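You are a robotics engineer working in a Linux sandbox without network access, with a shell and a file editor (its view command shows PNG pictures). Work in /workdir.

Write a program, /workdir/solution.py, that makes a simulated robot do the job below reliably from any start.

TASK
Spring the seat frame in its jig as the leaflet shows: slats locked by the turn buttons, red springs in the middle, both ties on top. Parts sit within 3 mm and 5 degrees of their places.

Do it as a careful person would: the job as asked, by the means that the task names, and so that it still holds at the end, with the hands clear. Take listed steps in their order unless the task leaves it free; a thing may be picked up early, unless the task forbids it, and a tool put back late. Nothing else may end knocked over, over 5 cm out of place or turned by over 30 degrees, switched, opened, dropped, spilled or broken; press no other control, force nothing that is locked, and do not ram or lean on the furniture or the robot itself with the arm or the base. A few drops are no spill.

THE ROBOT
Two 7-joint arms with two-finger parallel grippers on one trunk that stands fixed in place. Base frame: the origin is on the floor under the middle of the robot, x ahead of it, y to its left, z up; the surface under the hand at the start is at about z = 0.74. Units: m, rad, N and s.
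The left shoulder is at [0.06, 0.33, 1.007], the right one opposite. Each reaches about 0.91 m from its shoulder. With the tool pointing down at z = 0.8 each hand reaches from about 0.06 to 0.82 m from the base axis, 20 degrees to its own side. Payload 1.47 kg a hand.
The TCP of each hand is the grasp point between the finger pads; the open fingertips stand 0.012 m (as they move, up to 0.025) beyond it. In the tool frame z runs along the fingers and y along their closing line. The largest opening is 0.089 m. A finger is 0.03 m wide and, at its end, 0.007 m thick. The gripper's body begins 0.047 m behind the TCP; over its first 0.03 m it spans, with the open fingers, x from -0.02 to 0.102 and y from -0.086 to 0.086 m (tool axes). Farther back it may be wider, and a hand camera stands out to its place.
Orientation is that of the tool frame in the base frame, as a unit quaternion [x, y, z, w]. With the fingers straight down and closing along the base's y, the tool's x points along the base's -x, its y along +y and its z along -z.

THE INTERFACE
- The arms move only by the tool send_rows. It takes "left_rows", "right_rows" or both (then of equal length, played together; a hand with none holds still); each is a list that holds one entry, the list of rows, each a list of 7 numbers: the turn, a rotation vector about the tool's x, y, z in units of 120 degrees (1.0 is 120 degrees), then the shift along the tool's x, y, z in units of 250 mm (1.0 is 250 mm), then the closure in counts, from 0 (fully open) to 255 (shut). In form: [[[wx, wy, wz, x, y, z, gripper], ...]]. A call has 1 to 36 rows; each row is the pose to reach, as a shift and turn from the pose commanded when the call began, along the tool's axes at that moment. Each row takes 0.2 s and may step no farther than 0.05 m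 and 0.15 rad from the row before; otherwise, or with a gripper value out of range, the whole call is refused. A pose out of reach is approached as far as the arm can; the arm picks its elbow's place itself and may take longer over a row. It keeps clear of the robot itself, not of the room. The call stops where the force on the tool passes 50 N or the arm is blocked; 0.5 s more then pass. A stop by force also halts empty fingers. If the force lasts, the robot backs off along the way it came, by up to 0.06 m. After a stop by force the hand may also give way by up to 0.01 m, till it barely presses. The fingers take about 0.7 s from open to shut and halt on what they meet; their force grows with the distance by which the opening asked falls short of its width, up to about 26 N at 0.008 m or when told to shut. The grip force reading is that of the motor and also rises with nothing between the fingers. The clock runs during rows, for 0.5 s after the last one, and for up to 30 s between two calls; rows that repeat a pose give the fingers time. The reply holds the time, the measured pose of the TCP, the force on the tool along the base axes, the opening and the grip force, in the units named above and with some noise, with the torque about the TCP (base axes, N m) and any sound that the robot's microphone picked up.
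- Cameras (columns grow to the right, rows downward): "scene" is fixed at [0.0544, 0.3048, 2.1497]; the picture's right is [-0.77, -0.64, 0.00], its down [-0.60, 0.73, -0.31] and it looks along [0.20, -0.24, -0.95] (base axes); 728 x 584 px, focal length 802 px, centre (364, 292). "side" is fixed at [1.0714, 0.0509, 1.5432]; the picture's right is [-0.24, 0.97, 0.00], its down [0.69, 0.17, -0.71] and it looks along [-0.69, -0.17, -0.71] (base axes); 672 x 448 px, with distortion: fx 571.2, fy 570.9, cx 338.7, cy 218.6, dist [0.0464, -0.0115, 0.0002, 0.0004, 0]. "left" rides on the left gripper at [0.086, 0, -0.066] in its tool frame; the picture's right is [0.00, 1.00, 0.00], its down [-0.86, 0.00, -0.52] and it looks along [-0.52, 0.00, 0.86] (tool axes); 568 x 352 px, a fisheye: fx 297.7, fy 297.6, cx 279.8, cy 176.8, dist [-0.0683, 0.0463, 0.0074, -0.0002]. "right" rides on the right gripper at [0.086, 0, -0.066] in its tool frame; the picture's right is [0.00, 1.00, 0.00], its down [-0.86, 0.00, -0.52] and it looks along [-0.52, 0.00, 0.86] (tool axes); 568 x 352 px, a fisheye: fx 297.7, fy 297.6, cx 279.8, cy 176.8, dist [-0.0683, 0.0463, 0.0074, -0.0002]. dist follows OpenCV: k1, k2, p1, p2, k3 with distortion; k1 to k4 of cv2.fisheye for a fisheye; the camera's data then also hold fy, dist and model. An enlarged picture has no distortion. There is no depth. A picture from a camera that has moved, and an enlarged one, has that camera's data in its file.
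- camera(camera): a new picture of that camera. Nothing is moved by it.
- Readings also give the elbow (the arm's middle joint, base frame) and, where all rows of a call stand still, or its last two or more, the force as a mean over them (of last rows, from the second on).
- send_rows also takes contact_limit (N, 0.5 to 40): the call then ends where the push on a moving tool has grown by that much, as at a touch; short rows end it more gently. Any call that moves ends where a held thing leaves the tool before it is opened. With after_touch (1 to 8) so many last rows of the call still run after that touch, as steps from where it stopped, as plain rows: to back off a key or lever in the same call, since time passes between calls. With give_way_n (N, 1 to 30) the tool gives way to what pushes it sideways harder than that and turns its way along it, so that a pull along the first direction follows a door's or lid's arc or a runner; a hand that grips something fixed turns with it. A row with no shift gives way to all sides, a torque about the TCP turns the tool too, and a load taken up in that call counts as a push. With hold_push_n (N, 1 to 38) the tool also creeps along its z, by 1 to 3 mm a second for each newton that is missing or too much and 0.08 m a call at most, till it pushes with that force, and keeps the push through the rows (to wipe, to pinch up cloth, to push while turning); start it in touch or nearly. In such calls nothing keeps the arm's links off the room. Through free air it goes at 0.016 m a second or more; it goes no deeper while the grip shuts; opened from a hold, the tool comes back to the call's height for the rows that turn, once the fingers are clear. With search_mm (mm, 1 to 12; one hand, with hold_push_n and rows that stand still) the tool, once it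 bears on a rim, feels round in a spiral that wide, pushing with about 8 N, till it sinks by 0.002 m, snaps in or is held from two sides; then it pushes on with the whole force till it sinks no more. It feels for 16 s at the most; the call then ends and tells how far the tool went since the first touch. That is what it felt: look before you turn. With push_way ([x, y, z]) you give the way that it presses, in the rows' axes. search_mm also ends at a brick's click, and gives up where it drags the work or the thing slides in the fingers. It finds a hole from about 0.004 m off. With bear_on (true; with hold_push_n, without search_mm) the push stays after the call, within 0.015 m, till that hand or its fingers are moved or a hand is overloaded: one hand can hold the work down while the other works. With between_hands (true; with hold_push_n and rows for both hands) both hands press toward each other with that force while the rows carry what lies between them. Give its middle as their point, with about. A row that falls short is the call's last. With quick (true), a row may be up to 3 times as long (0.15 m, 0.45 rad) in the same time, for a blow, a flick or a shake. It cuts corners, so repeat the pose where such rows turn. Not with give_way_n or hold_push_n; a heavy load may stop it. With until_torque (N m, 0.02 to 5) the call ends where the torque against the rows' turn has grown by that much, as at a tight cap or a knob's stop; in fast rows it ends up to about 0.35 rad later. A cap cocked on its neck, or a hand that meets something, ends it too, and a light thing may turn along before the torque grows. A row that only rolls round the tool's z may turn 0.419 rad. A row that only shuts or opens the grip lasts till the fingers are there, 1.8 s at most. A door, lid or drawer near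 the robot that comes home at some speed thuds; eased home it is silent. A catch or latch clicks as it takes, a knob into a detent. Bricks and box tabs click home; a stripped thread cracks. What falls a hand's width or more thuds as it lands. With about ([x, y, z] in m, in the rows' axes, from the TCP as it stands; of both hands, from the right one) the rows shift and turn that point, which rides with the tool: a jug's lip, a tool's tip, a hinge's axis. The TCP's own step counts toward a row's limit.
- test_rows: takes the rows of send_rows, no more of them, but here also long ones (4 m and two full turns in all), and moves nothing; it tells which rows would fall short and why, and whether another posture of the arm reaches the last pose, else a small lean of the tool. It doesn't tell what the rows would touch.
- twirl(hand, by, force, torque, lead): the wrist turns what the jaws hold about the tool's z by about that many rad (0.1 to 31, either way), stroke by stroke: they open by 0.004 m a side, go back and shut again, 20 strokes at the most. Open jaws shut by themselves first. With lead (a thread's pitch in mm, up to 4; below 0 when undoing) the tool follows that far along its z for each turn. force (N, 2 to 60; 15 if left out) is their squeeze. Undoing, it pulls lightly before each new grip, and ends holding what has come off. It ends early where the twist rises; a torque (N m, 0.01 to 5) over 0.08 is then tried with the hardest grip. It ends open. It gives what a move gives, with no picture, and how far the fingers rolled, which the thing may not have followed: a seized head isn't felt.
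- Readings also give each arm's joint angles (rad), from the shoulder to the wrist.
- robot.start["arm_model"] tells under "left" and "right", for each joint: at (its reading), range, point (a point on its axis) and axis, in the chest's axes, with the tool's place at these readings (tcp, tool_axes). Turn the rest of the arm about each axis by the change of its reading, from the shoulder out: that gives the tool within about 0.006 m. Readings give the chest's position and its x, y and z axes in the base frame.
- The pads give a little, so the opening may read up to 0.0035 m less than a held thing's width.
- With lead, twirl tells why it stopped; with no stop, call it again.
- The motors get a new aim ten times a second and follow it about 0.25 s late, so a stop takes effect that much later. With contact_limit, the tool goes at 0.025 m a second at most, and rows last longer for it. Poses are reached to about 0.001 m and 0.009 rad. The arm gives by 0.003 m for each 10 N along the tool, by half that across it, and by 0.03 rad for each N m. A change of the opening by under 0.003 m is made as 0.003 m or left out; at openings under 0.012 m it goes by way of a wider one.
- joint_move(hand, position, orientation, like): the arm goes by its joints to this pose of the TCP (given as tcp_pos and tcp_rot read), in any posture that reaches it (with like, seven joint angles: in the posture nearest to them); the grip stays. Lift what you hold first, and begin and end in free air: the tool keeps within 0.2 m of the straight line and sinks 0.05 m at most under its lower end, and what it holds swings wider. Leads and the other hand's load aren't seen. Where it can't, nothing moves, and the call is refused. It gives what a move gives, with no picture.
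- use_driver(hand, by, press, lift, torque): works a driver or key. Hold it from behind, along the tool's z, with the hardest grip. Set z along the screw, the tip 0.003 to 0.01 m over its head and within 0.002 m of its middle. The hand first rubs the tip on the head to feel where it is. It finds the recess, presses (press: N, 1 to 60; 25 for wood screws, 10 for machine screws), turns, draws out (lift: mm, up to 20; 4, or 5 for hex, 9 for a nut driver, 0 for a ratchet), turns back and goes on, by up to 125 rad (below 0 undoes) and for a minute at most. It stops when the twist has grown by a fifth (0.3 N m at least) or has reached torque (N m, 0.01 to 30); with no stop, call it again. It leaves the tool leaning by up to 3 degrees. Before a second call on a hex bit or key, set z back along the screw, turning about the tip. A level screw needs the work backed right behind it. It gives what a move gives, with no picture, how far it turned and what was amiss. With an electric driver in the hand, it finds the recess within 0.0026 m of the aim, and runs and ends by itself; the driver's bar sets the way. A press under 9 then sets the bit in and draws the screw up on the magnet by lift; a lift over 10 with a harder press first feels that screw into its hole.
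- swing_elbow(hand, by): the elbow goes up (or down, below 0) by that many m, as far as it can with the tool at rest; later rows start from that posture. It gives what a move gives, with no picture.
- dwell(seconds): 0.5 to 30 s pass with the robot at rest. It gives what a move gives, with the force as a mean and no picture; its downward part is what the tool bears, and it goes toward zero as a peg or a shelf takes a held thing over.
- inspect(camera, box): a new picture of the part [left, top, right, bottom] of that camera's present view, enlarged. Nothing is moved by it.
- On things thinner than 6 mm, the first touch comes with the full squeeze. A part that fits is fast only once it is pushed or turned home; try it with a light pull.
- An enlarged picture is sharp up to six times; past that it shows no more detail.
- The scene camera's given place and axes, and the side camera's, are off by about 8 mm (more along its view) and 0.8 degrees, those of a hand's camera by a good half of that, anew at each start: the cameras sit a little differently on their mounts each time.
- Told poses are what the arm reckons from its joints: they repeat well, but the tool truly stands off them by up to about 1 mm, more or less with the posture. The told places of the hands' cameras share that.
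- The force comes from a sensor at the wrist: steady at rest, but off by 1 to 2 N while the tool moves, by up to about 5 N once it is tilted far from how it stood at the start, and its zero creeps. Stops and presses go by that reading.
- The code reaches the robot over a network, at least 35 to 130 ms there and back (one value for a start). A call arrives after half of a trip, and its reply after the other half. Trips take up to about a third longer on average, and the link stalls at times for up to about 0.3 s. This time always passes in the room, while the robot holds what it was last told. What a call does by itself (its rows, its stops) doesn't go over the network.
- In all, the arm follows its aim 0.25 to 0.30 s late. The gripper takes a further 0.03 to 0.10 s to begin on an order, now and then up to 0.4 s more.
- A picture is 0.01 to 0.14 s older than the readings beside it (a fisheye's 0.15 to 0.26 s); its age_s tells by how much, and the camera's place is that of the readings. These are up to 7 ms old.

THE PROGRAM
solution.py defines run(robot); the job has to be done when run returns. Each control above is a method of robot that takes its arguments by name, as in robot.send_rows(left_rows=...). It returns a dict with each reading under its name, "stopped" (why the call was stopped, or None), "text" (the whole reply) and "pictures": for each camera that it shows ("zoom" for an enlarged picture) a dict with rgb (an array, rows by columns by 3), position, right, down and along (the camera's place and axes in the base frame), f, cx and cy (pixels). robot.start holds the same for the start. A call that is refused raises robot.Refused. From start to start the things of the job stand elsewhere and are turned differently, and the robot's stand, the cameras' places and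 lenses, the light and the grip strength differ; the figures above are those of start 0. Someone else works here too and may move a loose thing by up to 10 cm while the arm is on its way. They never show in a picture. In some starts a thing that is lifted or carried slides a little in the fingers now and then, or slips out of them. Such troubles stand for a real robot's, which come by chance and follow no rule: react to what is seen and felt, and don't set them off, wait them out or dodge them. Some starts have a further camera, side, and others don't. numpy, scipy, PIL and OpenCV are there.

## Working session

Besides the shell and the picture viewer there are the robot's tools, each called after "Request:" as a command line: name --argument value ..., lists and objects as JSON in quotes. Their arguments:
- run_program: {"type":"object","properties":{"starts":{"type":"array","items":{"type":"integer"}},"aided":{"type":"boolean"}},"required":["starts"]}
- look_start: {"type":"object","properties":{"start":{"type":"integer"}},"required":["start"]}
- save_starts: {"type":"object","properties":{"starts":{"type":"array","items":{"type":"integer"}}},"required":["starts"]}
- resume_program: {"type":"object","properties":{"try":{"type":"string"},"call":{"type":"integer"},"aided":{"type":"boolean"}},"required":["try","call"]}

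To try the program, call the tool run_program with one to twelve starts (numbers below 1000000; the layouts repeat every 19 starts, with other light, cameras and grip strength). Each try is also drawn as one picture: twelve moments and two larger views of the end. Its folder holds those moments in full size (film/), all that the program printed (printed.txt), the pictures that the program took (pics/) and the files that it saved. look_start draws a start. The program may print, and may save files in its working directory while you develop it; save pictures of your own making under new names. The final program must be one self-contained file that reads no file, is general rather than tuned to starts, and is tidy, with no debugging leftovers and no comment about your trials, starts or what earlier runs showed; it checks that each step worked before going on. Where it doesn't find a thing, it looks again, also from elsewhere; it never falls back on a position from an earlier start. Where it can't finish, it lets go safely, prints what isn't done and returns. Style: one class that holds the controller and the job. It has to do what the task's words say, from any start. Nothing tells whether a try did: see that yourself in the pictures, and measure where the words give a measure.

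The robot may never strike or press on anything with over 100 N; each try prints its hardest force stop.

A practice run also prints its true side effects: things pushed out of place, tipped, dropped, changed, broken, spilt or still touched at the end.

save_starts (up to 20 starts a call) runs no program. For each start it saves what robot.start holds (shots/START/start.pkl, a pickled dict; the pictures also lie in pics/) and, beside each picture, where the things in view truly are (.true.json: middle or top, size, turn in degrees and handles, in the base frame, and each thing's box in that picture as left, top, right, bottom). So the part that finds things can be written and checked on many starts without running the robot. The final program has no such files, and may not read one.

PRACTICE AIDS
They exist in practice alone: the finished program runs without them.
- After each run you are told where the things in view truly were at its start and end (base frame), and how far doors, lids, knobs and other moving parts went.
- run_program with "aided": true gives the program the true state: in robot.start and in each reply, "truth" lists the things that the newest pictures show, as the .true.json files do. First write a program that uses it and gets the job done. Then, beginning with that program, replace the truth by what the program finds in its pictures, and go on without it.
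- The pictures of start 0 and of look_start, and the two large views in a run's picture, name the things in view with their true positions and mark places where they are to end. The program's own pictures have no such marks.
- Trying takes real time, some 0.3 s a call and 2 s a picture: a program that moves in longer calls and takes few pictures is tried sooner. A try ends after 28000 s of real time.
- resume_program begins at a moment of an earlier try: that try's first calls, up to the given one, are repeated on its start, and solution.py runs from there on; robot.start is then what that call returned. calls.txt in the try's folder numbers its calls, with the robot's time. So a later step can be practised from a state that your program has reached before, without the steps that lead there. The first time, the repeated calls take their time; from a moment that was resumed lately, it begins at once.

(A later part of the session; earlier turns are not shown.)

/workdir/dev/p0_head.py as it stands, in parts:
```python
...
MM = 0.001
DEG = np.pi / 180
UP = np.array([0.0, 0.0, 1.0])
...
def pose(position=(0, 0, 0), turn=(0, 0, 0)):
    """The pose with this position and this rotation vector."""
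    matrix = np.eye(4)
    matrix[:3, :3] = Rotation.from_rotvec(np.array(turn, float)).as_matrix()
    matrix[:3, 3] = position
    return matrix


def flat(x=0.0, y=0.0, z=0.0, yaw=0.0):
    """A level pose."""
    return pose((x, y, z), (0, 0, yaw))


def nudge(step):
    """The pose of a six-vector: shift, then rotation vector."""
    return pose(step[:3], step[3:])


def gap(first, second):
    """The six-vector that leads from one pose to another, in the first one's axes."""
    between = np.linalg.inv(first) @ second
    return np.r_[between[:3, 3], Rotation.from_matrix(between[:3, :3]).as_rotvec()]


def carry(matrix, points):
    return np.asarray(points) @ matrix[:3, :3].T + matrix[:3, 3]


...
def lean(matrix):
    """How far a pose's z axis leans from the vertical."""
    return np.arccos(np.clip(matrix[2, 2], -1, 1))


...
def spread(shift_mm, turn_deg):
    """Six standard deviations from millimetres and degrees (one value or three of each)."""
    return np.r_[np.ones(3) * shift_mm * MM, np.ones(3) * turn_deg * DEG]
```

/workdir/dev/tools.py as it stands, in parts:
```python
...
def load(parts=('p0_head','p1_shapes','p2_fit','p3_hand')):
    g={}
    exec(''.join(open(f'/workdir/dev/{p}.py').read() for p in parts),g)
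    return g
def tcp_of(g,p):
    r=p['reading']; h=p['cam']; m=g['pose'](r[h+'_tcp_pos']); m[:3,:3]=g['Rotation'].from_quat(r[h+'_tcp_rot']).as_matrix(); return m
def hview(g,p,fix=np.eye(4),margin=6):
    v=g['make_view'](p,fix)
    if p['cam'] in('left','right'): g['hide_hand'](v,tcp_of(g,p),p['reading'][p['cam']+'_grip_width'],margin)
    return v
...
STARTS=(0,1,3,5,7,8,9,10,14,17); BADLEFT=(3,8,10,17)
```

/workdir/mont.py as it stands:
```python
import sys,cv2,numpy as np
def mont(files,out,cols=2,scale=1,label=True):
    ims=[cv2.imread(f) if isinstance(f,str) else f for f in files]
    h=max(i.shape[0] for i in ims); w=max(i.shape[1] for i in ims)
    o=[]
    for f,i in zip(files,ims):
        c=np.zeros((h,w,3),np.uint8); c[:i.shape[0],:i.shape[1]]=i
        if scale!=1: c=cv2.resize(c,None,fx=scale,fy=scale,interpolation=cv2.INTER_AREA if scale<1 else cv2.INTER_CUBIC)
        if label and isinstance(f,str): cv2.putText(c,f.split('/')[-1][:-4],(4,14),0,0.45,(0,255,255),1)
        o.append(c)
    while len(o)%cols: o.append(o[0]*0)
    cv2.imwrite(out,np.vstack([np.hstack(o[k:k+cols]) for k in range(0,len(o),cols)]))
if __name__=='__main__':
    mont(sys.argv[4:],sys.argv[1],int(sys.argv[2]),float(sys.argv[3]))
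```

View /workdir/v/a.png

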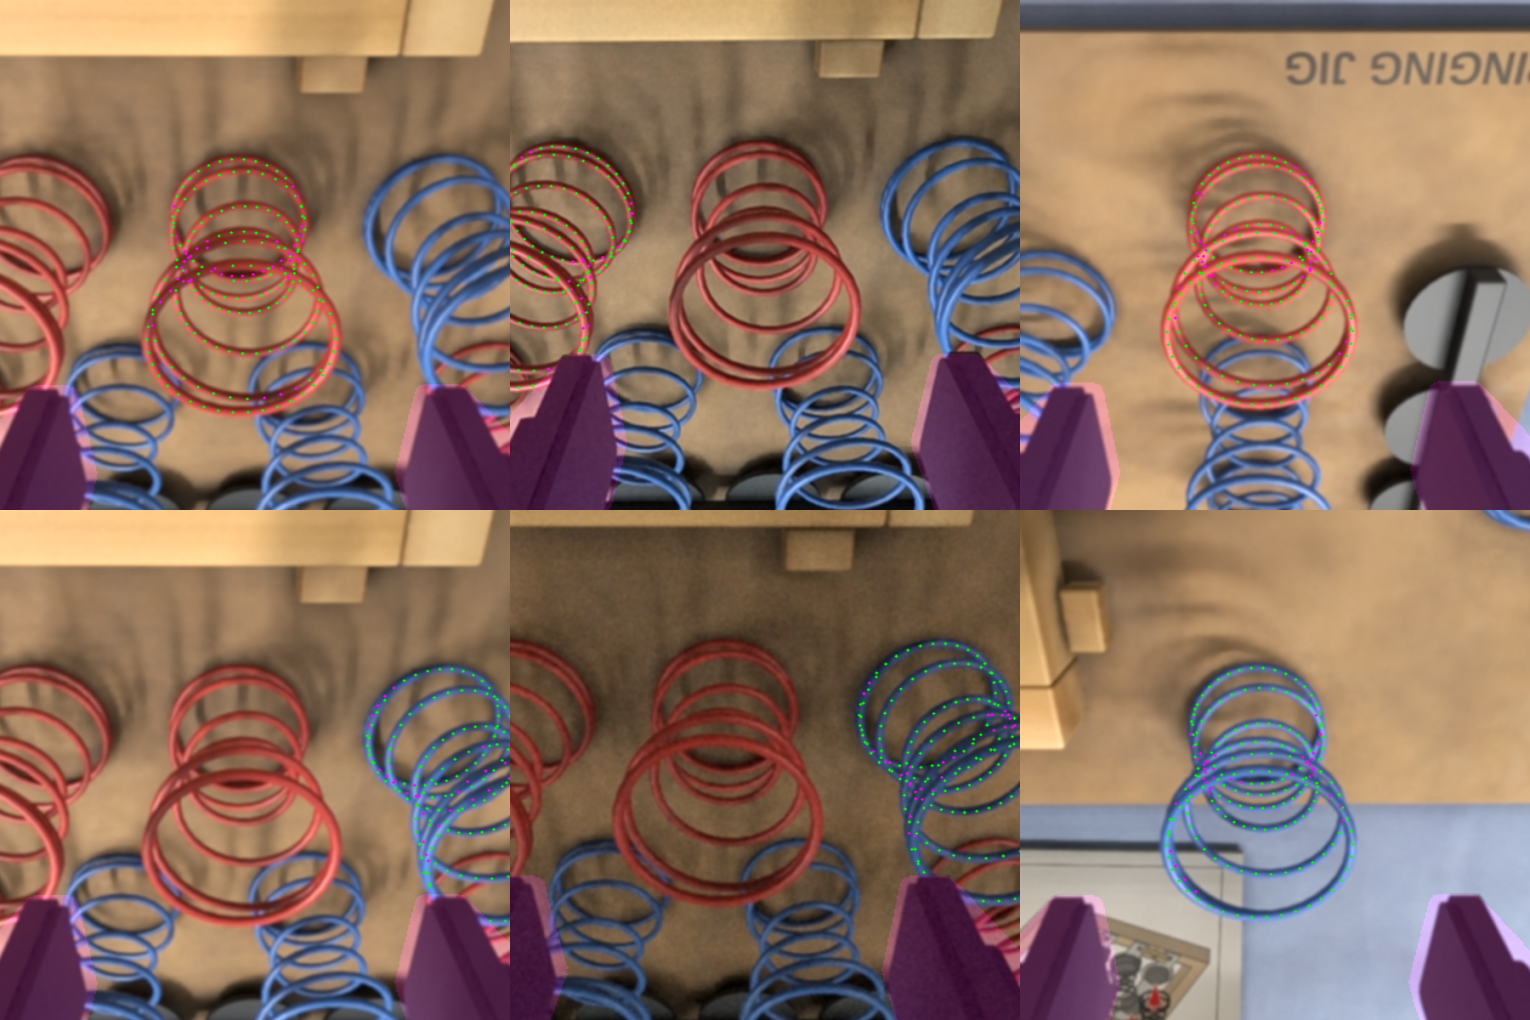

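```bash
cd /workdir; mkdir -p dev/old; cp dev/p1_shapes.py dev/p2_fit.py dev/p3_hand.py dev/old/
cat > dev/p1_shapes.py <<'E'

# ---------------------------------------------------------------- the things of the job
# Jig axes: the origin is the middle of the seat frame's top face, x runs along the slats.
# A slat's and a tie's origin is the middle of its underside, x along it; a spring's is its
# middle, z along its axis.

TABLE_HEIGHT = 0.74
TABLE, BOARD = -42 * MM, -30 * MM
BOARD_CORNERS = np.array([[-205, -440], [155, 440]]) * MM
FRAME_HALF = np.array([101.8, 161.8]) * MM
RAIL = 21.7 * MM
PIN_X, BOSS_X = 91 * MM, 42 * MM
SLAT_Y = np.array([-93, -31, 31, 93]) * MM
BUTTONS = list(product((-PIN_X, PIN_X), (62 * MM, -62 * MM)))
BUTTON_TOP = 14.3 * MM
PLATE, PLUG = 3 * MM, 9 * MM
SPRING_HALF, SPRING_RADIUS, WIRE = 37.5 * MM, 26 * MM, 1.5 * MM

STEEL, DARK, WOOD, BRASS, PIVOT, BLACK, RED, BLUE = range(8)


def colour_channels(rgb):
    """For each material a picture in which it is brighter than what usually surrounds it."""
    red, green, blue = cv2.split(rgb)
    low, high = rgb.min(2), rgb.max(2)
    brass = 0.5 * (red + green) - 1.5 * blue
    return [1.5 * low - high, -0.4 * (red + green + blue), 0.5 * (red + green), brass, -brass,
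            0.8 * low - high, red - green - abs(blue - green) * np.where(blue > green, 2, 1), blue - red]


def circle(x, y, radius, count):
    """Points on a circle and their outward normals."""
    angle = (np.arange(count) + 0.5) * 2 * np.pi / count
    normals = np.c_[np.cos(angle), np.sin(angle)]
    return normals * radius + (x, y), normals


def oblong(half_x, half_y, step, corner):
    """Points on a rectangle's sides, short of its corners, and their outward normals."""
    points, normals = [], []
    for normal, depth, half in (((1, 0), half_x, half_y), ((0, 1), half_y, half_x)):
        along = np.linspace(corner - half, half - corner, max(2, int(2 * (half - corner) / step) + 1))
        for sign in (1, -1):
            out = sign * np.array(normal, float)
            points += [out * depth + np.array(normal[::-1]) * t for t in along]
            normals += [out] * len(along)
    return np.array(points), np.array(normals)


def wall(outline, foot, top, channel, keep=None, hollow=False, far_only=False, fine=False):
    """Samples of an upright wall: top and foot, outward normal, and the channel it shows in.

    A wall that is far_only makes a clear edge only where it faces away from the camera;
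    a fine one is too small to search for.
    """
    points, normals = outline
    if keep is not None:
        points, normals = points[keep(points)], normals[keep(points)]
    ones = np.ones(len(points))
    return Record(top=np.c_[points, top * ones], foot=np.c_[points, foot * ones],
                  out=np.c_[-normals if hollow else normals, 0 * ones], channel=np.full(len(points), channel),
                  far_only=np.full(len(points), far_only), fine=np.full(len(points), fine))


def joined(walls):
    return Record(**{key: np.concatenate([vars(w)[key] for w in walls]) for key in vars(walls[0])})


def placed(walls, matrix):
    return Record(**{**vars(walls), "top": carry(matrix, walls.top), "foot": carry(matrix, walls.foot),
                     "out": walls.out @ matrix[:3, :3].T})


def slat_model():
    walls = [wall(oblong(102 * MM, 14 * MM, 4 * MM, 3 * MM), PLATE, PLATE, STEEL,
                  keep=lambda p: abs(abs(p[:, 0]) - BOSS_X) > 25 * MM)]
    for side in (-1, 1):
        walls += [wall(circle(side * BOSS_X, 0, 27 * MM, 40), PLATE, PLATE, STEEL,
                       keep=lambda p: abs(p[:, 1]) > 16 * MM),
                  wall(circle(side * BOSS_X, 0, 21.3 * MM, 32), PLATE, 7.2 * MM, DARK),
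                  wall(circle(side * PIN_X, 0, 3 * MM, 10), PLATE, PLATE, STEEL, hollow=True, fine=True)]
    return joined(walls)


def tie_model():
    return joined([wall(circle(x, 0, SPRING_RADIUS, 36), PLUG, PLUG + PLATE, BLACK,
                        keep=lambda p: abs(p[:, 1]) > 9 * MM) for x in SLAT_Y])


def button_model():
    return wall(oblong(24.6 * MM, 4.7 * MM, 4 * MM, 3.5 * MM), 3.5 * MM, BUTTON_TOP, BRASS)


def frame_model(button_angles=(), slats=()):
    """The frame's rails, pins and pivots, with the buttons and without what these slats hide."""
    def bare(points):
        covered = [(y, 12 * MM) for _, y in BUTTONS] + [(y, 17 * MM) for y in slats]
        return np.all([abs(points[:, 1] - y) > half for y, half in covered], axis=0)

    walls = [wall(oblong(*half, 10 * MM, 6 * MM), BOARD, -1.3 * MM, WOOD, bare, hollow, far_only=True)
             for half, hollow in ((FRAME_HALF, False), (FRAME_HALF - RAIL, True))]
    walls += [wall(circle(x, y, 1.3 * MM, 8), 8.2 * MM, 8.4 * MM, STEEL, fine=True)
              for x, y in product((-PIN_X, PIN_X), SLAT_Y) if y not in slats]
    walls += [wall(circle(x, y, 2.8 * MM, 14), BUTTON_TOP, 15 * MM, PIVOT, fine=True) for x, y in BUTTONS]
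    walls += [placed(button_model(), flat(x, y, 0, -angle)) for (x, y), angle in zip(BUTTONS, button_angles)]
    return joined(walls)


def spring_model(channel):
    """Points and tangents along a spring's wire: an hourglass coil between two rings."""
    def coil(t):
        angle = np.pi * (4.5 * t + 0.5)
        radius = np.interp(abs(t), [0, 0.25, 0.5, 0.75], [16.8, 18.4, 22.4, 24.5]) * MM
        return np.c_[radius * np.cos(angle), radius * np.sin(angle), (SPRING_HALF - WIRE) * t]

    t = np.linspace(-0.93, 0.93, 130)
    ring, out = circle(0, 0, SPRING_RADIUS - WIRE, 36)
    rings = [np.c_[ring, np.full(len(ring), side * (SPRING_HALF - WIRE))] for side in (-1, 1)]
    around = np.c_[-out[:, 1], out[:, 0], np.zeros(len(ring))]
    tangent = np.r_[coil(t + 1e-4) - coil(t), around, around]
    return Record(wire=np.vstack([coil(t), *rings]), channel=channel,
                  tangent=tangent / np.linalg.norm(tangent, axis=1, keepdims=True))


def solid(drums):
    """Points that fill upright drums, each given as x, y, radius, foot and top."""
    points = []
    for x, y, radius, foot, top in drums:
        for z in np.linspace(foot, top, int((top - foot) / (5 * MM)) + 2):
            for r in np.arange(radius, 0, -4 * MM) if z in (foot, top) else [radius]:
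                ring = circle(x, y, r, int(2 * np.pi * r / (4 * MM)) + 1)[0]
                points.append(np.c_[ring, np.full(len(ring), z)])
    return np.vstack(points)


def spring_kind(name, channel, rows):
    return Record(name=name, model=spring_model(channel), round=True, width=2 * SPRING_RADIUS,
                  body=solid([(0, 0, SPRING_RADIUS, -SPRING_HALF, SPRING_HALF)]), base=-SPRING_HALF,
                  grip_top=SPRING_HALF, bite=18 * MM, gap=7 * MM, entry=9 * MM,
                  places=[flat(x, y, PLATE + SPRING_HALF) for y in rows for x in (BOSS_X, -BOSS_X)])


# A kind of part is gripped `bite` deep below `grip_top` across its `width`, by fingers that
# open by `gap` a side. `base` is its lowest height; it sinks by `entry` into its place.
SLAT = Record(name="slat", model=slat_model(), round=False, width=28 * MM, base=0.0,
              body=solid([(x, 0, 14 * MM, 0, PLATE) for x in np.linspace(-89, 89, 16) * MM]
                         + [(x, 0, r, 0, z) for x in (-BOSS_X, BOSS_X)
                            for r, z in ((27 * MM, PLATE), (21 * MM, 12 * MM))]),
              grip_top=PLATE, bite=9.5 * MM, gap=7 * MM, entry=10 * MM, places=[flat(0, y) for y in SLAT_Y])
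RED_SPRING = spring_kind("red spring", RED, SLAT_Y[[1, 2]])
BLUE_SPRING = spring_kind("blue spring", BLUE, SLAT_Y[[0, 3]])
TIE = Record(name="tie", model=tie_model(), round=False, width=12 * MM, base=0.0,
             body=solid([(x, 0, 6 * MM, PLUG, 22 * MM) for x in np.linspace(-113, 113, 39) * MM]
                        + [(x, 0, SPRING_RADIUS, 0, PLUG + PLATE) for x in SLAT_Y]),
             grip_top=22 * MM, bite=9 * MM, gap=8 * MM, entry=PLUG,
             places=[flat(x, 0, PLATE + 2 * SPRING_HALF - PLUG, np.pi / 2) for x in (BOSS_X, -BOSS_X)])
KINDS = [SLAT, RED_SPRING, BLUE_SPRING, TIE]
E
cat > dev/p2_fit.py <<'E'

# ---------------------------------------------------------------- pictures

def make_view(picture, jig, fix=np.eye(4)):
    """A pinhole picture in jig axes: its told pose, its corrected pose and its colour channels."""
    told = pose(picture["position"])
    axes = np.array([picture["right"], picture["down"], picture["along"]], float).T
    told[:3, :3] = Rotation.from_matrix(axes).as_matrix()
    told = np.linalg.inv(jig) @ told
    rgb = cv2.GaussianBlur(np.asarray(picture["rgb"], np.float32), (0, 0), 0.7)
    return Record(rgb=rgb, channels=colour_channels(rgb), told=told, pose=told @ fix, f=picture["f"],
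                  centre=np.array([picture["cx"], picture["cy"]]) - 0.5,
                  hidden=np.zeros(rgb.shape[:2], np.uint8), taken=np.zeros(rgb.shape[:2], np.uint8))


def project(view, points):
    """Pixels and depths of points."""
    local = (points - view.pose[:3, 3]) @ view.pose[:3, :3]
    depth = np.maximum(local[..., 2], 1e-3)
    return view.f * local[..., :2] / depth[..., None] + view.centre, depth


def sample(image, pixels, outside=0):
    pixels = np.clip(pixels, -9999, 9999).astype(np.float32)
    return cv2.remap(image, pixels, None, cv2.INTER_LINEAR, borderValue=outside)


def flagged(mask, pixels):
    """Which of these pixels are set in the mask or lie outside the picture."""
    height, width = mask.shape
    column, row = np.round(np.clip(pixels, -1, 9999)).astype(int).T
    inside = (column > 2) & (row > 2) & (column < width - 3) & (row < height - 3)
    return ~inside | (mask[row.clip(0, height - 1), column.clip(0, width - 1)] > 0)


def hide(view, points, margin):
    """Marks the convex hull of these points as out of sight."""
    hull = cv2.convexHull(np.clip(project(view, points)[0], -9999, 9999).astype(np.int32))
    cv2.fillConvexPoly(view.hidden, hull, 1)
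    cv2.polylines(view.hidden, [hull], True, 1, 2 * margin)


def claim(views, model, matrix):
    """Marks a thing's outline as explained, so that no second thing is found on it."""
    points = carry(matrix, model.wire if hasattr(model, "wire") else model.top)
    for view in views:
        pixels, depth = project(view, points)
        for pixel, radius in zip(np.clip(pixels, -999, 9999), 2.7 * MM * view.f / np.maximum(depth, 0.05)):
            cv2.circle(view.taken, tuple(int(p + 0.5) for p in pixel), int(radius + 0.5), 1, -1)


def probe(view, model, matrix, reach):
    """Looks across the model's outline for edges (for wire: ridges) within reach of it.

    Gives for each sample in sight how far off the feature lies, how that distance changes
    with the pose, the size of a pixel there and the feature's strength.
    """
    eye = carry(np.linalg.inv(matrix), view.pose[:3, 3])
    is_wire = hasattr(model, "wire")
    if is_wire:
        points, tangents, usable = model.wire, model.tangent, True
        channel = np.full(len(points), model.channel)
    else:
        near = (model.out * (eye - model.top)).sum(1) > 0
        points, usable = np.where(near[:, None], model.foot, model.top), ~(near & model.far_only)
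        tangents, channel = np.cross(UP, model.out) * np.sign(eye[2]), model.channel
    pixels, depth = project(view, carry(matrix, points))
    usable = usable & ~flagged(view.hidden, pixels) & (depth > 0.02)
    if not usable.any():
        return None
    points, tangents, channel, pixels, depth = (a[usable] for a in (points, tangents, channel, pixels, depth))
    along = project(view, carry(matrix, points + 0.1 * MM * tangents))[0] - pixels
    along /= np.linalg.norm(along, axis=1, keepdims=True) + 1e-12
    across = np.c_[-along[:, 1], along[:, 0]]
    scale = view.f / depth
    span = np.maximum(reach * scale, 2.0)
    steps = np.linspace(-1, 1, 25)
    offsets = span[:, None] * steps
    width = np.maximum(WIRE * scale * 1.5, 2.0) if is_wire else np.maximum(span / 12, 1.0)
    taps = ((-1, -0.5), (0, 1), (1, -0.5)) if is_wire else ((-1, 1), (1, -1))
    response = np.zeros(offsets.shape, np.float32)
    for index in np.unique(channel):
        rows = channel == index
        for (tap, weight), slide in product(taps, (-1, 1)):
            where = (offsets[rows] + tap * width[rows, None])[..., None] * across[rows, None]
            where += (pixels[rows] + slide * along[rows])[:, None]
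            response[rows] += weight / 2 * sample(view.channels[index], where)
    peaks = (response[:, 1:-1] >= response[:, :-2]) & (response[:, 1:-1] > response[:, 2:])
    best = np.argmax(response[:, 1:-1] * peaks * np.exp(-steps[1:-1] ** 2), axis=1) + 1
    rows = np.arange(len(best))
    before, strength, after = (response[rows, best + k] for k in (-1, 0, 1))
    fraction = np.clip(0.5 * (before - after) / np.minimum(before - 2 * strength + after, -1e-6), -1, 1)
    ray = (pixels - view.centre) / view.f
    pull = np.c_[across, -(across * ray).sum(1)] @ view.pose[:3, :3].T @ matrix[:3, :3]
    return Record(miss=(steps[best] + fraction / 12) * span / scale, slope=np.c_[pull, np.cross(points, pull)],
                  pixel=1 / scale, strength=strength * peaks[rows, best - 1], usable=usable, pixels=pixels,
                  free=~flagged(view.taken, pixels))


def fit(views, model, start, sigma, reach=4 * MM):
    """The pose near the start, held to it by sigma, at which the model meets the pictures.

    With it come the share of the outline that was in sight, the share of that which
    matched, the share that matched and is not claimed by another thing, and the
    information matrix.
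    """
    matrix, stiffness = start, np.diag(1 / sigma ** 2)
    spans = [reach]
    while spans[-1] > 1.2 * MM:
        spans.append(spans[-1] * 0.7)
    for span in spans + spans[-1:]:
        probes = [p for p in (probe(view, model, matrix, span) for view in views) if p]
        if not probes:
            return Record(pose=start, seen=0.0, match=0.0, own=0.0, information=np.zeros((6, 6)))
        found = joined(probes)
        trust = np.clip((found.strength - 3) / 12, 0, 1)
        noise = np.maximum(span / 4, 0.5 * found.pixel)
        step, drift = np.zeros(6), gap(start, matrix)
        for softness in (3, 2, 1, 1):
            left = (found.miss - found.slope @ step) / (softness * noise)
            weight = trust / (1 + left ** 2) ** 2 / (2 * noise) ** 2
            information = found.slope.T @ (found.slope * weight[:, None])
            step = np.linalg.solve(information + stiffness,
                                   found.slope.T @ (weight * found.miss) - stiffness @ drift)
        matrix = matrix @ nudge(step)
    close = abs(found.miss - found.slope @ step) < np.maximum(0.6 * MM, found.pixel)
    matched = close & (found.strength > 7)
    return Record(pose=matrix, seen=np.any([p.usable for p in probes], axis=0).mean(), match=matched.mean(),
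                  own=(matched & found.free).mean(), information=information)


def wire_map(view, channel):
    """Where the picture shows unclaimed wire of this colour, from 0 to 1."""
    ridges = cv2.morphologyEx(view.channels[channel], cv2.MORPH_TOPHAT, np.ones((17, 17), np.uint8))
    coloured = view.channels[channel] > 0
    return np.clip((ridges - 12) / 25, 0, 1) * coloured * (view.hidden == 0) * (view.taken == 0)


def scorer(views, model, near, slack):
    """A quick rating of many poses of the model near a point, forgiving errors up to the slack."""
    if hasattr(model, "wire"):
        points = model.wire[::3]
        maps = []
        for view in views:
            wire = wire_map(view, model.channel)
            blur = 0.5 * slack * view.f / np.linalg.norm(near - view.pose[:3, 3])
            maps.append(cv2.GaussianBlur(wire, (0, 0), blur) - 0.5 * cv2.GaussianBlur(wire, (0, 0), 4 * blur))
    else:
        chosen = np.flatnonzero(~model.fine)
        chosen = chosen[::len(chosen) // 60 + 1]
        points = np.vstack([model.top[chosen] + side * slack * model.out[chosen] for side in (-1, 1)])
        channel = model.channel[chosen]
        maps = [{c: np.where(view.hidden | view.taken, np.nan, view.channels[c]) for c in set(channel)}
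                for view in views]
    points = np.c_[points, np.ones(len(points))].astype(np.float32)

    def evidence(view, images, poses):
        local = (np.linalg.inv(view.pose)[:3] @ poses).astype(np.float32).reshape(-1, 4) @ points.T
        x, y, z = np.moveaxis(local.reshape(len(poses), 3, -1), 1, 0)
        scale = np.float32(view.f) / np.maximum(z, np.float32(0.02))
        pixels = cv2.merge([x * scale + np.float32(view.centre[0]), y * scale + np.float32(view.centre[1])])
        if hasattr(model, "wire"):
            return sample(images, pixels, -0.1)
        inner, outer = np.split(pixels, 2, axis=1)
        steps = [sample(images[c], inner[:, channel == c], np.nan) - sample(images[c], outer[:, channel == c], np.nan)
                 for c in images]
        return np.fmin(np.fmax(np.hstack(steps) / 25, 0), 1)

    def rate(poses):
        return np.concatenate([np.max([evidence(view, images, poses[k:k + 4000])
                                       for view, images in zip(views, maps)], axis=0).mean(1)
                               for k in range(0, len(poses), 4000)])
    return rate


def distinct(poses, scores, count, spacing):
    """The best poses, no two of them closer together than the spacing."""
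    marks = (poses[:, :3] @ np.array([[0, 0.04, 0], [0, 0, 0], [0, 0, 0.04], [1, 1, 1]])).reshape(-1, 9)
    left, chosen = np.argsort(-scores)[:20000], []
    while len(left) and len(chosen) < count:
        chosen.append(left[0])
        left = left[abs(marks[left] - marks[left[0]]).max(1) > spacing]
    return poses[chosen], scores[chosen]


def search(views, model, guesses, sigma, slack=3 * MM, count=6):
    """Fits of the model, best first, that grow from the most promising of many guessed poses."""
    if not len(guesses):
        return []
    rate = scorer(views, model, np.median(guesses[:, :3, 3], axis=0), slack)
    poses, scores = distinct(guesses, rate(guesses), 10 * count, 2 * slack)
    random = np.random.default_rng(0)
    jitter = np.minimum(sigma, np.r_[[slack] * 3, [slack / np.ptp(getattr(model, "top", UP * 0.05))] * 3])
    for size in (0.8, 0.6, 0.4, 0.25):
        trials = poses[:, None] @ nudge(np.r_[np.zeros((1, 6)), random.normal(size=(60, 6)) * jitter * size])
        rated = rate(trials.reshape(-1, 4, 4)).reshape(len(poses), -1)
        poses, scores = trials[np.arange(len(poses)), rated.argmax(1)], rated.max(1)
    fits = [fit(views, model, start, sigma, 1.3 * slack) for start in distinct(poses, scores, count, 2 * slack)[0]]
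    return sorted(fits, key=lambda found: -found.own * min(1, 2 * found.seen))


def spots(low, high, step):
    """A grid of horizontal positions."""
    return np.stack(np.meshgrid(*(np.arange(a, b + step / 2, step) for a, b in zip(low, high))), -1).reshape(-1, 2)


def scattered(positions, attitudes):
    """Each of these poses shifted to each of these horizontal positions."""
    poses = np.tile(np.array(attitudes, np.float32), (len(positions), 1, 1, 1))
    poses[:, :, :2, 3] += positions[:, None]
    return poses.reshape(-1, 4, 4)
E
python3 - <<'E'
s=open('/workdir/dev/p0_head.py').read()
s=s.replace('''    """The pose of a six-vector: shift, then rotation vector."""
    return pose(step[:3], step[3:])''','''    """The pose of a six-vector (shift, then rotation vector), or the poses of many."""
    matrix = np.tile(np.eye(4), step.shape[:-1] + (1, 1))
    matrix[..., :3, :3], matrix[..., :3, 3] = Rotation.from_rotvec(step[..., 3:]).as_matrix(), step[..., :3]
    return matrix''')
s=s.replace('''    matrix = np.eye(4)
    matrix[:3, :3] = Rotation.from_rotvec(np.array(turn, float)).as_matrix()
    matrix[:3, 3] = position
    return matrix
''','''    return nudge(np.array([*position, *turn], float))
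''')
open('/workdir/dev/p0_head.py','w').write(s)
s=open('/workdir/dev/tools.py').read()
s=s.replace("def hview(g,p,fix=np.eye(4),margin=6):\n    v=g['make_view'](p,fix)","def hview(g,p,jig,fix=np.eye(4),margin=6):\n    v=g['make_view'](p,jig,fix)").replace("(v,tcp_of(g,p),","(v,np.linalg.inv(jig)@tcp_of(g,p),")
open('/workdir/dev/tools.py','w').write(s)
E
cat > dev/m8.py <<'E'
from tools import *
g=load(); globals().update(g)
FR=frame_model([0]*4)
for s in STARTS:
    P=pickle.load(open(f'runs/008_start{s}/shots.pkl','rb')); T0=flat(*P[0]['F'],0.782); t0=time.time()
    jig=flat(z=0.782); v=make_view(P[0],jig)
    r=search([v],FR,scattered(spots((.25,-.4),(.85,.4),.01),[flat(yaw=a) for a in np.arange(-90,90,4)*DEG]),spread(15,1),6*MM,3)
    print(s,'frame',[round(float(x.match),2) for x in r],gap(T0,jig@r[0].pose)*1e3,round(time.time()-t0,1)); jig=jig@r[0].pose
    r=fit([make_view(p,jig) for p in P[1:4]],FR,np.eye(4),spread(15,0.8)); jig=jig@r.pose
    V=[make_view(p,jig) for p in P[1:4]]
    for kind in KINDS:
        t0=time.time(); res=[]
        if kind.round:
            G=spots((-.3,-.55),(.25,.55),.003)
            keep=np.max([sample(cv2.blur(wire_map(v,kind.model.channel),(41,41)),project(v,np.c_[G,0*G[:,0]+BOARD+SPRING_HALF])[0].reshape(-1,184,2)).ravel() for v in V],axis=0)>0.08
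            G=scattered(G[keep],[flat(z=BOARD+SPRING_HALF,yaw=a) for a in np.arange(0,360,60)*DEG]); sg=spread(3,(3,3,30))
        else:
            G=scattered(spots((-.3,-.55),(.25,.55),.006),[flat(z=BOARD+.004,yaw=a) for a in np.arange(0,180,5)*DEG]); sg=spread(5,(10,3,5))
        for f in search(V,kind.model,G,sg,count=14):
            f=fit(V,kind.model,f.pose,sg,2*MM)
            if f.own>0.3:
                X=T0@f.pose; c=carry(X,[0,0,{'slat':.006,'tie':.011}.get(kind.name,0)])
                t=min(P[0]['truth'],key=lambda t:np.linalg.norm(c-t['centre']))
                res.append('%.2f/%.2f e%.1f,%.1f t%.0f/%s'%(f.match,f.own,np.linalg.norm((c-t['centre'])[:2])*1e3,(c-t['centre'])[2]*1e3,lean(X)/DEG,t.get('tilt')))
                if f.own>0.45: claim(V,kind.model,f.pose)
        print('  ',kind.name[:4],len(G),round(time.time()-t0,1),' | '.join(res))
E
python3 dev/m8.py
```

```text
0 frame [0.75, 0.43, 0.35] [ 8.53 -1.68  4.48 -0.1  -7.38 -0.38] 0.9
   slat 616032 5.8 1.00/1.00 e0.3,0.4 t2/0 | 1.00/1.00 e0.8,1.5 t1/0 | 0.99/0.99 e0.4,-0.8 t0/0 | 0.99/0.99 e0.2,-0.6 t0/0
   red  20772 0.7 0.75/0.75 e1.4,-3.2 t0/0 | 0.77/0.77 e1.0,-2.1 t0/0 | 0.72/0.72 e0.4,-0.5 t0/0 | 0.70/0.70 e0.8,-3.4 t0/0
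   blue 18246 0.6 0.75/0.75 e1.0,-2.8 t0/0 | 0.68/0.68 e1.3,-4.7 t1/0 | 0.69/0.69 e1.7,-5.4 t1/0
   tie 616032 5.1 0.88/0.88 e2.3,6.5 t4/0 | 0.84/0.84 e3.4,5.7 t1/0 | 0.38/0.31 e72.7,6.9 t2/0
1 frame [0.78, 0.36, 0.33] [-6.72  4.33 -6.52 21.7  10.93 -7.57] 0.8
   slat 616032 6.5 1.00/1.00 e0.6,-4.0 t4/0 | 1.00/1.00 e1.3,3.3 t1/0 | 1.00/1.00 e0.1,-1.0 t3/0 | 1.00/1.00 e1.5,4.0 t0/0
   red  28572 0.9 0.82/0.82 e1.3,-3.3 t0/0 | 0.77/0.75 e0.6,-1.4 t0/0 | 0.77/0.77 e1.2,-4.0 t0/0 | 0.71/0.71 e1.4,-3.5 t0/0
   blue 18852 0.6 0.77/0.77 e1.0,-3.1 t0/0 | 0.76/0.76 e0.3,-0.9 t0/0 | 0.74/0.74 e1.4,-3.8 t0/0
   tie 616032 4.8 0.92/0.92 e0.8,2.4 t1/0 | 0.91/0.91 e0.9,-0.7 t1/0
3 frame [0.72, 0.42, 0.41] [-19.72  -1.45 -15.31   7.27  14.65   4.49] 0.8
   slat 616032 6.2 1.00/1.00 e0.6,1.3 t1/0 | 1.00/1.00 e1.1,1.7 t0/0 | 0.99/0.99 e1.3,1.7 t0/0 | 0.97/0.97 e1.5,1.8 t0/0
   red  20490 0.8 0.78/0.78 e1.0,-2.3 t0/0 | 0.75/0.75 e1.8,-3.8 t0/0 | 0.76/0.76 e2.1,-4.6 t0/0 | 0.68/0.68 e0.2,-0.1 t0/0
   blue 16392 0.7 0.79/0.79 e1.1,-2.9 t0/0 | 0.75/0.75 e0.4,-1.3 t0/0 | 0.71/0.71 e1.1,-3.3 t0/0
   tie 616032 5.0 0.91/0.91 e0.3,-0.4 t1/0 | 0.81/0.81 e0.9,1.9 t1/0
5 frame [0.74, 0.4, 0.27] [ -8.61  -8.56  -7.55   0.46   1.09 -11.57] 0.8
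   slat 616032 5.7 1.00/1.00 e0.2,-0.6 t0/0 | 1.00/1.00 e0.1,-0.3 t1/0 | 1.00/1.00 e0.2,-0.2 t1/0 | 1.00/1.00 e0.3,-1.0 t1/0
   red  26478 0.7 0.79/0.79 e1.2,-3.1 t0/0 | 0.72/0.72 e0.5,-1.0 t0/0 | 0.71/0.71 e0.6,-2.0 t0/0 | 0.69/0.69 e0.2,0.5 t0/0
   blue 16812 0.6 0.78/0.78 e0.7,-2.0 t0/0 | 0.79/0.79 e0.9,-2.4 t0/0 | 0.77/0.77 e1.5,-3.9 t0/0 | 0.75/0.75 e1.1,-4.5 t0/0
   tie 616032 5.2 0.78/0.78 e1.5,-5.6 t1/0 | 0.71/0.71 e2.0,-3.7 t16/16
7 frame [0.76, 0.75, 0.42] [-4.62 -0.55 -4.95  6.59  2.78 -0.76] 0.7
   slat 616032 5.5 1.00/1.00 e0.2,-0.6 t3/0 | 1.00/1.00 e1.2,3.4 t1/0 | 1.00/1.00 e0.5,2.2 t1/0 | 1.00/1.00 e0.8,2.4 t0/0
   red  20556 0.8 0.78/0.78 e0.5,-1.6 t0/0 | 0.75/0.75 e0.5,-1.8 t0/0 | 0.70/0.70 e0.5,-1.5 t0/0 | 0.68/0.68 e1.1,-3.5 t0/0
   blue 16848 0.7 0.80/0.80 e0.9,-2.7 t0/0 | 0.79/0.78 e1.5,-4.1 t0/0 | 0.70/0.70 e0.6,-3.4 t1/0 | 0.71/0.71 e0.4,-1.4 t0/0
   tie 616032 5.3 0.96/0.96 e0.7,-0.2 t1/0 | 0.43/0.43 e7.3,12.5 t15/22 | 0.41/0.41 e4.4,6.8 t15/22
8 frame [0.81, 0.81, 0.8] [11.06 -2.6   4.93  4.87 -7.1  -3.32] 0.7
   slat 616032 5.6 1.00/1.00 e0.5,-3.2 t1/0 | 1.00/1.00 e0.8,-3.6 t1/0 | 1.00/1.00 e0.6,-3.0 t2/0 | 1.00/1.00 e0.5,-2.5 t1/0
   red  28278 0.7 0.77/0.77 e0.6,-1.0 t0/0 | 0.74/0.74 e0.6,-1.2 t0/0 | 0.67/0.67 e1.6,-4.8 t0/0 | 0.66/0.66 e1.0,-3.4 t0/0
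   blue 16638 0.5 0.78/0.78 e2.0,-5.0 t0/0 | 0.77/0.77 e0.9,-2.1 t0/0 | 0.79/0.79 e0.4,-0.7 t0/0 | 0.71/0.71 e1.5,-4.4 t0/0
   tie 616032 5.2 0.97/0.97 e0.4,-1.4 t1/0 | 0.86/0.86 e1.9,3.4 t1/0
9 frame [0.67, 0.66, 0.32] [ 20.17 -20.95   9.4   -2.71 -14.08 -13.97] 0.7
   slat 616032 5.9 1.00/1.00 e0.0,-1.6 t2/0 | 1.00/1.00 e0.9,2.6 t0/0 | 1.00/1.00 e0.7,2.7 t1/0 | 1.00/1.00 e0.6,2.1 t0/0
   red  19668 0.7 0.79/0.79 e0.8,-2.1 t0/0 | 0.77/0.77 e1.5,-3.9 t0/0 | 0.73/0.73 e1.5,-5.1 t0/0 | 0.71/0.71 e0.9,-3.6 t0/0
   blue 16212 0.6 0.84/0.84 e2.6,-6.8 t0/0 | 0.78/0.78 e1.6,-3.9 t0/0 | 0.73/0.73 e0.0,0.1 t0/0 | 0.72/0.72 e0.2,-1.1 t0/0
   tie 616032 4.8 0.83/0.83 e1.9,2.4 t1/0 | 0.48/0.40 e12.3,0.7 t7/0 | 0.48/0.39 e12.8,5.0 t3/0 | 0.38/0.32 e71.4,-1.2 t7/0 | 0.38/0.32 e52.3,2.6 t2/0 | 0.38/0.38 e8.4,11.8 t13/22 | 0.38/0.38 e5.0,5.1 t13/22
10 frame [0.76, 0.76, 0.37] [  5.43  11.18 -14.79  27.97   3.19   4.26] 0.8
   slat 616032 5.6 1.00/1.00 e1.0,2.1 t0/0 | 1.00/1.00 e1.2,2.1 t0/0 | 0.99/0.99 e1.7,2.9 t1/0 | 0.87/0.87 e0.0,-0.4 t1/0 | 0.39/0.39 e40.8,-21.5 t11/0 | 0.37/0.37 e40.6,-24.5 t11/0 | 0.35/0.35 e21.3,-25.9 t13/0
   red  24618 0.7 0.76/0.76 e1.4,-3.2 t0/0 | 0.76/0.76 e0.8,-1.4 t0/0 | 0.69/0.69 e1.7,-3.6 t1/0 | 0.70/0.70 e0.9,-1.5 t1/0
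   blue 14508 0.5 0.81/0.81 e0.8,-2.4 t0/0 | 0.70/0.70 e0.2,-0.2 t1/0 | 0.69/0.69 e0.6,-1.9 t1/0
   tie 616032 4.8 0.93/0.93 e0.6,-0.3 t0/0 | 0.69/0.69 e1.1,1.9 t1/0 | 0.41/0.33 e11.7,7.1 t5/0 | 0.46/0.38 e10.2,2.0 t7/0
14 frame [0.74, 0.73, 0.37] [ -3.23   2.11 -12.67   0.09   4.92  -3.7 ] 0.7
   slat 616032 5.4 1.00/1.00 e0.1,-1.3 t2/0 | 1.00/1.00 e0.8,2.1 t0/0 | 1.00/1.00 e0.2,-0.3 t0/0 | 0.99/0.99 e0.9,1.8 t0/0
   red  22422 0.7 0.78/0.78 e0.7,-2.1 t0/0 | 0.74/0.74 e0.8,-2.2 t0/0 | 0.73/0.73 e1.2,-4.7 t0/0 | 0.69/0.69 e1.4,-7.6 t0/0
   blue 14838 0.6 0.78/0.78 e1.6,-5.5 t0/0 | 0.77/0.76 e1.5,-4.4 t0/0 | 0.71/0.71 e0.5,1.7 t1/0 | 0.69/0.69 e0.3,-1.7 t0/0
   tie 616032 4.8 0.92/0.92 e1.1,0.6 t1/0 | 0.45/0.45 e5.7,11.0 t6/4 | 0.43/0.43 e9.8,17.7 t6/4
17 frame [0.8, 0.38, 0.19] [ 5.03  2.33 15.91 -5.56 -7.42 -7.66] 0.8
   slat 616032 5.7 1.00/1.00 e0.7,0.9 t3/0 | 1.00/1.00 e1.9,3.6 t2/0 | 1.00/1.00 e0.6,0.8 t2/0 | 0.99/0.99 e0.2,0.4 t2/0
   red  13224 0.6 0.74/0.74 e0.3,-1.9 t0/0 | 0.70/0.70 e0.2,-1.3 t0/0 | 0.64/0.64 e0.0,-0.0 t0/0
   blue 13488 0.5 0.77/0.77 e0.9,-4.2 t0/0 | 0.74/0.74 e0.2,-0.0 t0/0 | 0.70/0.70 e0.4,0.4 t0/0 | 0.68/0.68 e0.1,-2.2 t0/0
   tie 616032 4.9 0.92/0.92 e0.5,1.4 t0/0 | 0.84/0.84 e1.1,3.7 t3/0
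```

```bash
cd /workdir; cat > dev/m9.py <<'E'
from tools import *
g=load(); globals().update(g)
ims=[];im2=[];im3=[]
for s in (5,7,9,14):
    P=pickle.load(open(f'runs/008_start{s}/shots.pkl','rb'))
    t=min([t for t in P[0]['truth'] if 'tie' in t['name']],key=lambda t:t['centre'][1])
    v=make_view(P[1],np.eye(4)); c=project(v,np.array(t['centre']))[0]
    ims.append(cv2.getRectSubPix(np.clip(v.rgb[:,:,::-1]*1.6,0,255).astype(np.uint8),(380,380),tuple(c)))
    im2.append(cv2.resize(np.clip(P[10]['rgb'][:,:,::-1]*1.6,0,255).astype(np.uint8),(380,380)))
    im3.append(cv2.cvtColor(cv2.getRectSubPix(np.clip(v.channels[BLACK]*4+255,0,255).astype(np.uint8),(380,380),tuple(c)),cv2.COLOR_GRAY2BGR))
mont(ims+im3+im2,'v/a.png',4)
E
python3 dev/m9.py
```

```text
(no output)
```

View /workdir/v/a.png

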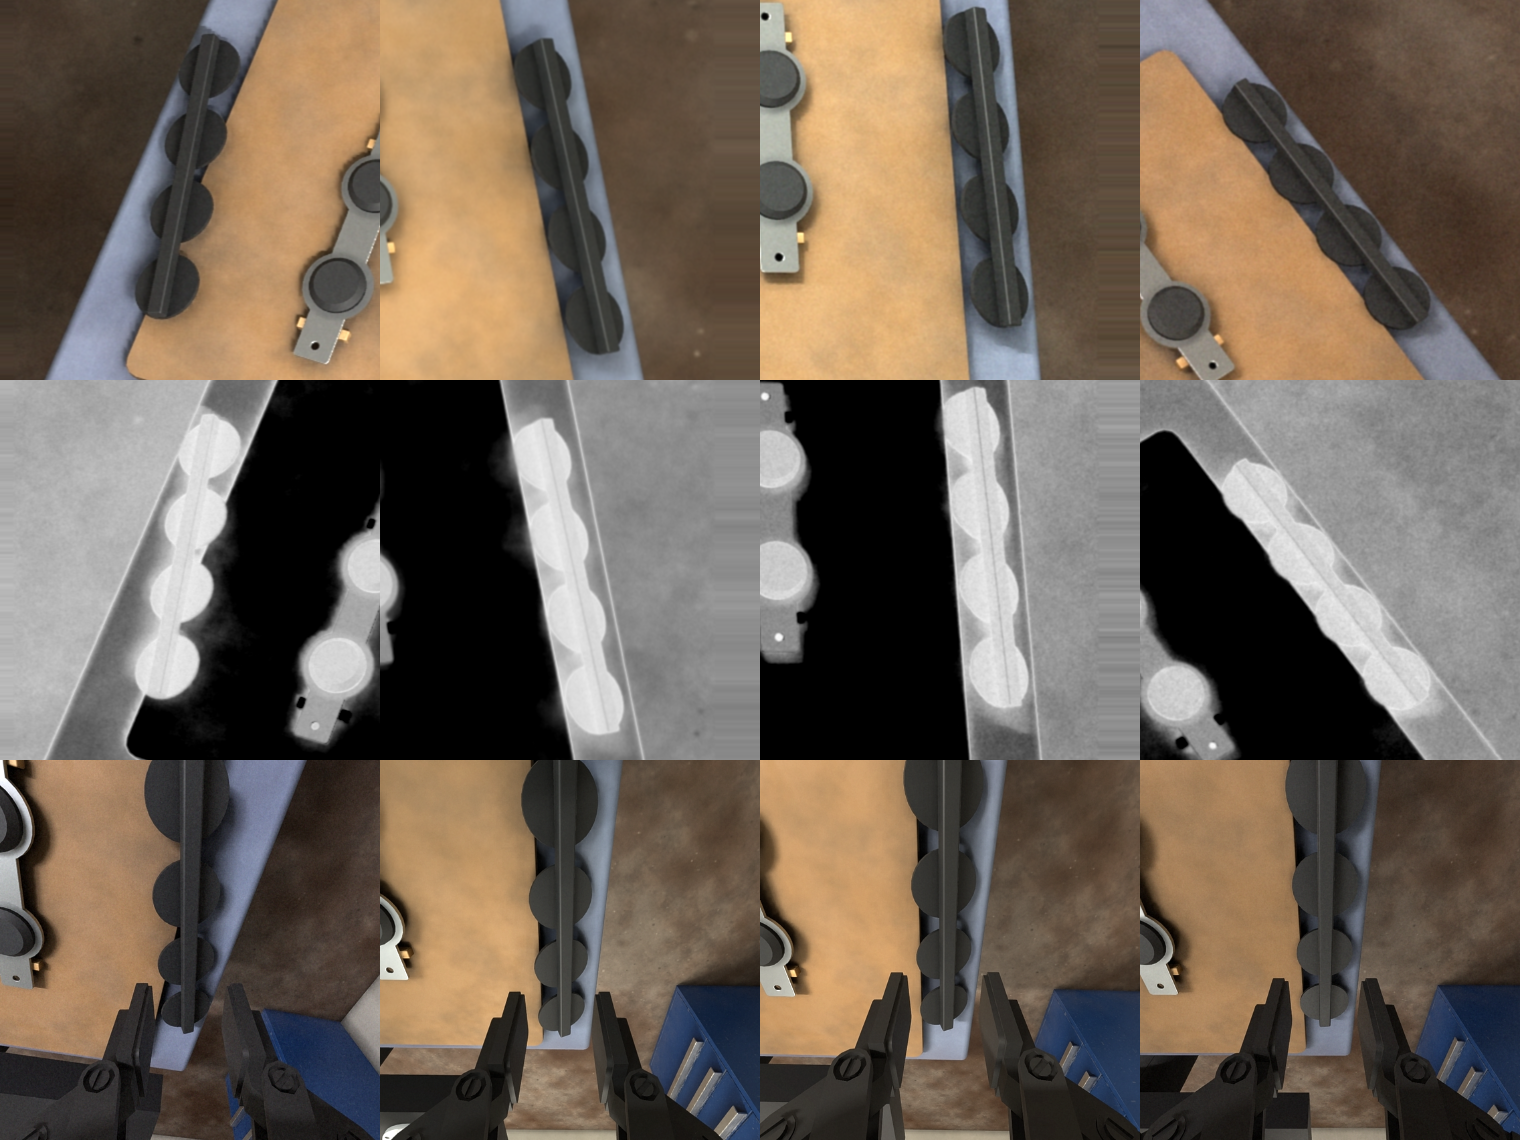

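```bash
cd /workdir; cat > dev/m10.py <<'E'
from tools import *
g=load(); globals().update(g)
cal=pickle.load(open('dev/cal.pkl','rb'))
FR=frame_model([0]*4)
def variants(rgb):
    lo,hi=rgb.min(2),rgb.max(2); sl,sh=np.sqrt(lo),np.sqrt(hi)
    return {'now':.8*lo-hi,'.6':.6*lo-hi,'s.7':20*(.7*sl-sh),'s.5':20*(.5*sl-sh),'s.3':16*(.3*sl-sh),'log':70*(.6*np.log(lo+10)-np.log(hi+10))}
res={}
for s in (0,5,7,9,10,14,17):
    P=pickle.load(open(f'runs/008_start{s}/shots.pkl','rb')); T0=flat(*P[0]['F'],0.782)
    v=make_view(P[0],T0); jig=T0@search([v],FR,scattered(spots((-.04,-.04),(.04,.04),.01),[flat()]),spread(15,1),6*MM,3)[0].pose
    jig=jig@fit([make_view(p,jig) for p in P[1:4]],FR,np.eye(4),spread(15,0.8)).pose
    t=min([t for t in P[0]['truth'] if 'tie' in t['name']],key=lambda t:t['centre'][1]); c0=np.array(t['centre'])-T0[:3,3]
    fix,T=cal[s,'right']
    for nm,v in (('scene',make_view(P[1],jig)),('hand',hview(g,P[10],T,fix))):
        o=[]
        for k,ch in variants(v.rgb).items():
            v.channels[BLACK]=ch
            G=scattered(spots(c0[:2]-.09,c0[:2]+.09,.006),[flat(z=BOARD-.004,yaw=a)@pose(turn=(r*DEG,0,0)) for a in (t['yaw']+np.arange(-12,13,5))*DEG for r in (-18,0,18)])
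            f=search([v],TIE.model,G,spread(6,(10,3,5)))[0]
            c=carry(f.pose,[0,0,.011])
            o.append('%s %.2f e%.0f,%.0f t%.0f'%(k,f.match,np.linalg.norm((c-c0)[:2])*1e3,(c-c0)[2]*1e3,lean(f.pose)/DEG))
        print(s,nm,t['tilt'],' | '.join(o))
E
python3 dev/m10.py
```

```text
0 scene 0 now 0.84 e1,-1 t1 | .6 0.85 e1,-1 t1 | s.7 0.90 e4,-6 t1 | s.5 0.90 e2,-3 t1 | s.3 0.86 e2,-3 t1 | log 0.89 e6,-9 t1
0 hand 0 now 0.60 e0,-0 t0 | .6 0.58 e0,-0 t0 | s.7 0.65 e0,-0 t0 | s.5 0.64 e0,-0 t0 | s.3 0.61 e0,-0 t0 | log 0.64 e0,-0 t1
5 scene 16 now 0.72 e2,-4 t16 | .6 0.79 e3,-6 t16 | s.7 0.90 e5,-9 t16 | s.5 0.89 e4,-7 t16 | s.3 0.89 e3,-6 t16 | log 0.89 e1,-2 t17
5 hand 16 now 0.53 e63,3 t16 | .6 0.55 e1,-0 t16 | s.7 0.65 e63,3 t17 | s.5 0.65 e1,-1 t17 | s.3 0.64 e1,-1 t17 | log 0.62 e1,-1 t17
7 scene 22 now 0.53 e2,5 t19 | .6 0.56 e2,5 t20 | s.7 0.64 e1,2 t21 | s.5 0.63 e2,-1 t21 | s.3 0.62 e2,-1 t21 | log 0.64 e1,2 t21
7 hand 22 now 0.64 e1,-0 t22 | .6 0.66 e1,-0 t22 | s.7 0.67 e1,-0 t22 | s.5 0.68 e1,-0 t22 | s.3 0.68 e1,-0 t22 | log 0.69 e1,-1 t22
9 scene 22 now 0.50 e62,1 t21 | .6 0.66 e1,0 t21 | s.7 0.71 e1,0 t21 | s.5 0.67 e1,1 t22 | s.3 0.66 e1,1 t22 | log 0.68 e1,1 t22
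9 hand 22 now 0.45 e0,-0 t22 | .6 0.57 e1,-1 t22 | s.7 0.65 e0,-1 t22 | s.5 0.67 e0,-1 t22 | s.3 0.65 e0,-1 t22 | log 0.66 e0,-1 t23
10 scene 0 now 0.95 e1,1 t1 | .6 0.95 e0,-0 t0 | s.7 0.97 e0,1 t2 | s.5 0.96 e1,-1 t1 | s.3 0.96 e2,-2 t1 | log 0.96 e6,-9 t2
10 hand 0 now 0.73 e1,0 t1 | .6 0.67 e1,0 t0 | s.7 0.96 e1,1 t1 | s.5 0.79 e1,0 t1 | s.3 0.66 e1,0 t1 | log 0.95 e1,1 t1
14 scene 4 now 0.45 e3,6 t5 | .6 0.69 e5,9 t6 | s.7 0.82 e2,5 t6 | s.5 0.87 e1,3 t6 | s.3 0.87 e2,5 t6 | log 0.82 e2,5 t7
14 hand 4 now 0.31 e1,1 t4 | .6 0.36 e1,0 t4 | s.7 0.46 e1,0 t4 | s.5 0.49 e1,0 t4 | s.3 0.44 e1,0 t4 | log 0.43 e1,0 t5
17 scene 0 now 0.92 e1,-1 t0 | .6 0.93 e0,0 t0 | s.7 0.95 e2,-2 t0 | s.5 0.96 e2,-2 t0 | s.3 0.94 e2,-3 t0 | log 0.94 e2,-2 t0
17 hand 0 now 0.85 e61,-1 t0 | .6 0.75 e1,-1 t0 | s.7 0.98 e61,-1 t1 | s.5 0.84 e2,-1 t0 | s.3 0.71 e1,-1 t0 | log 0.95 e61,-1 t1
```

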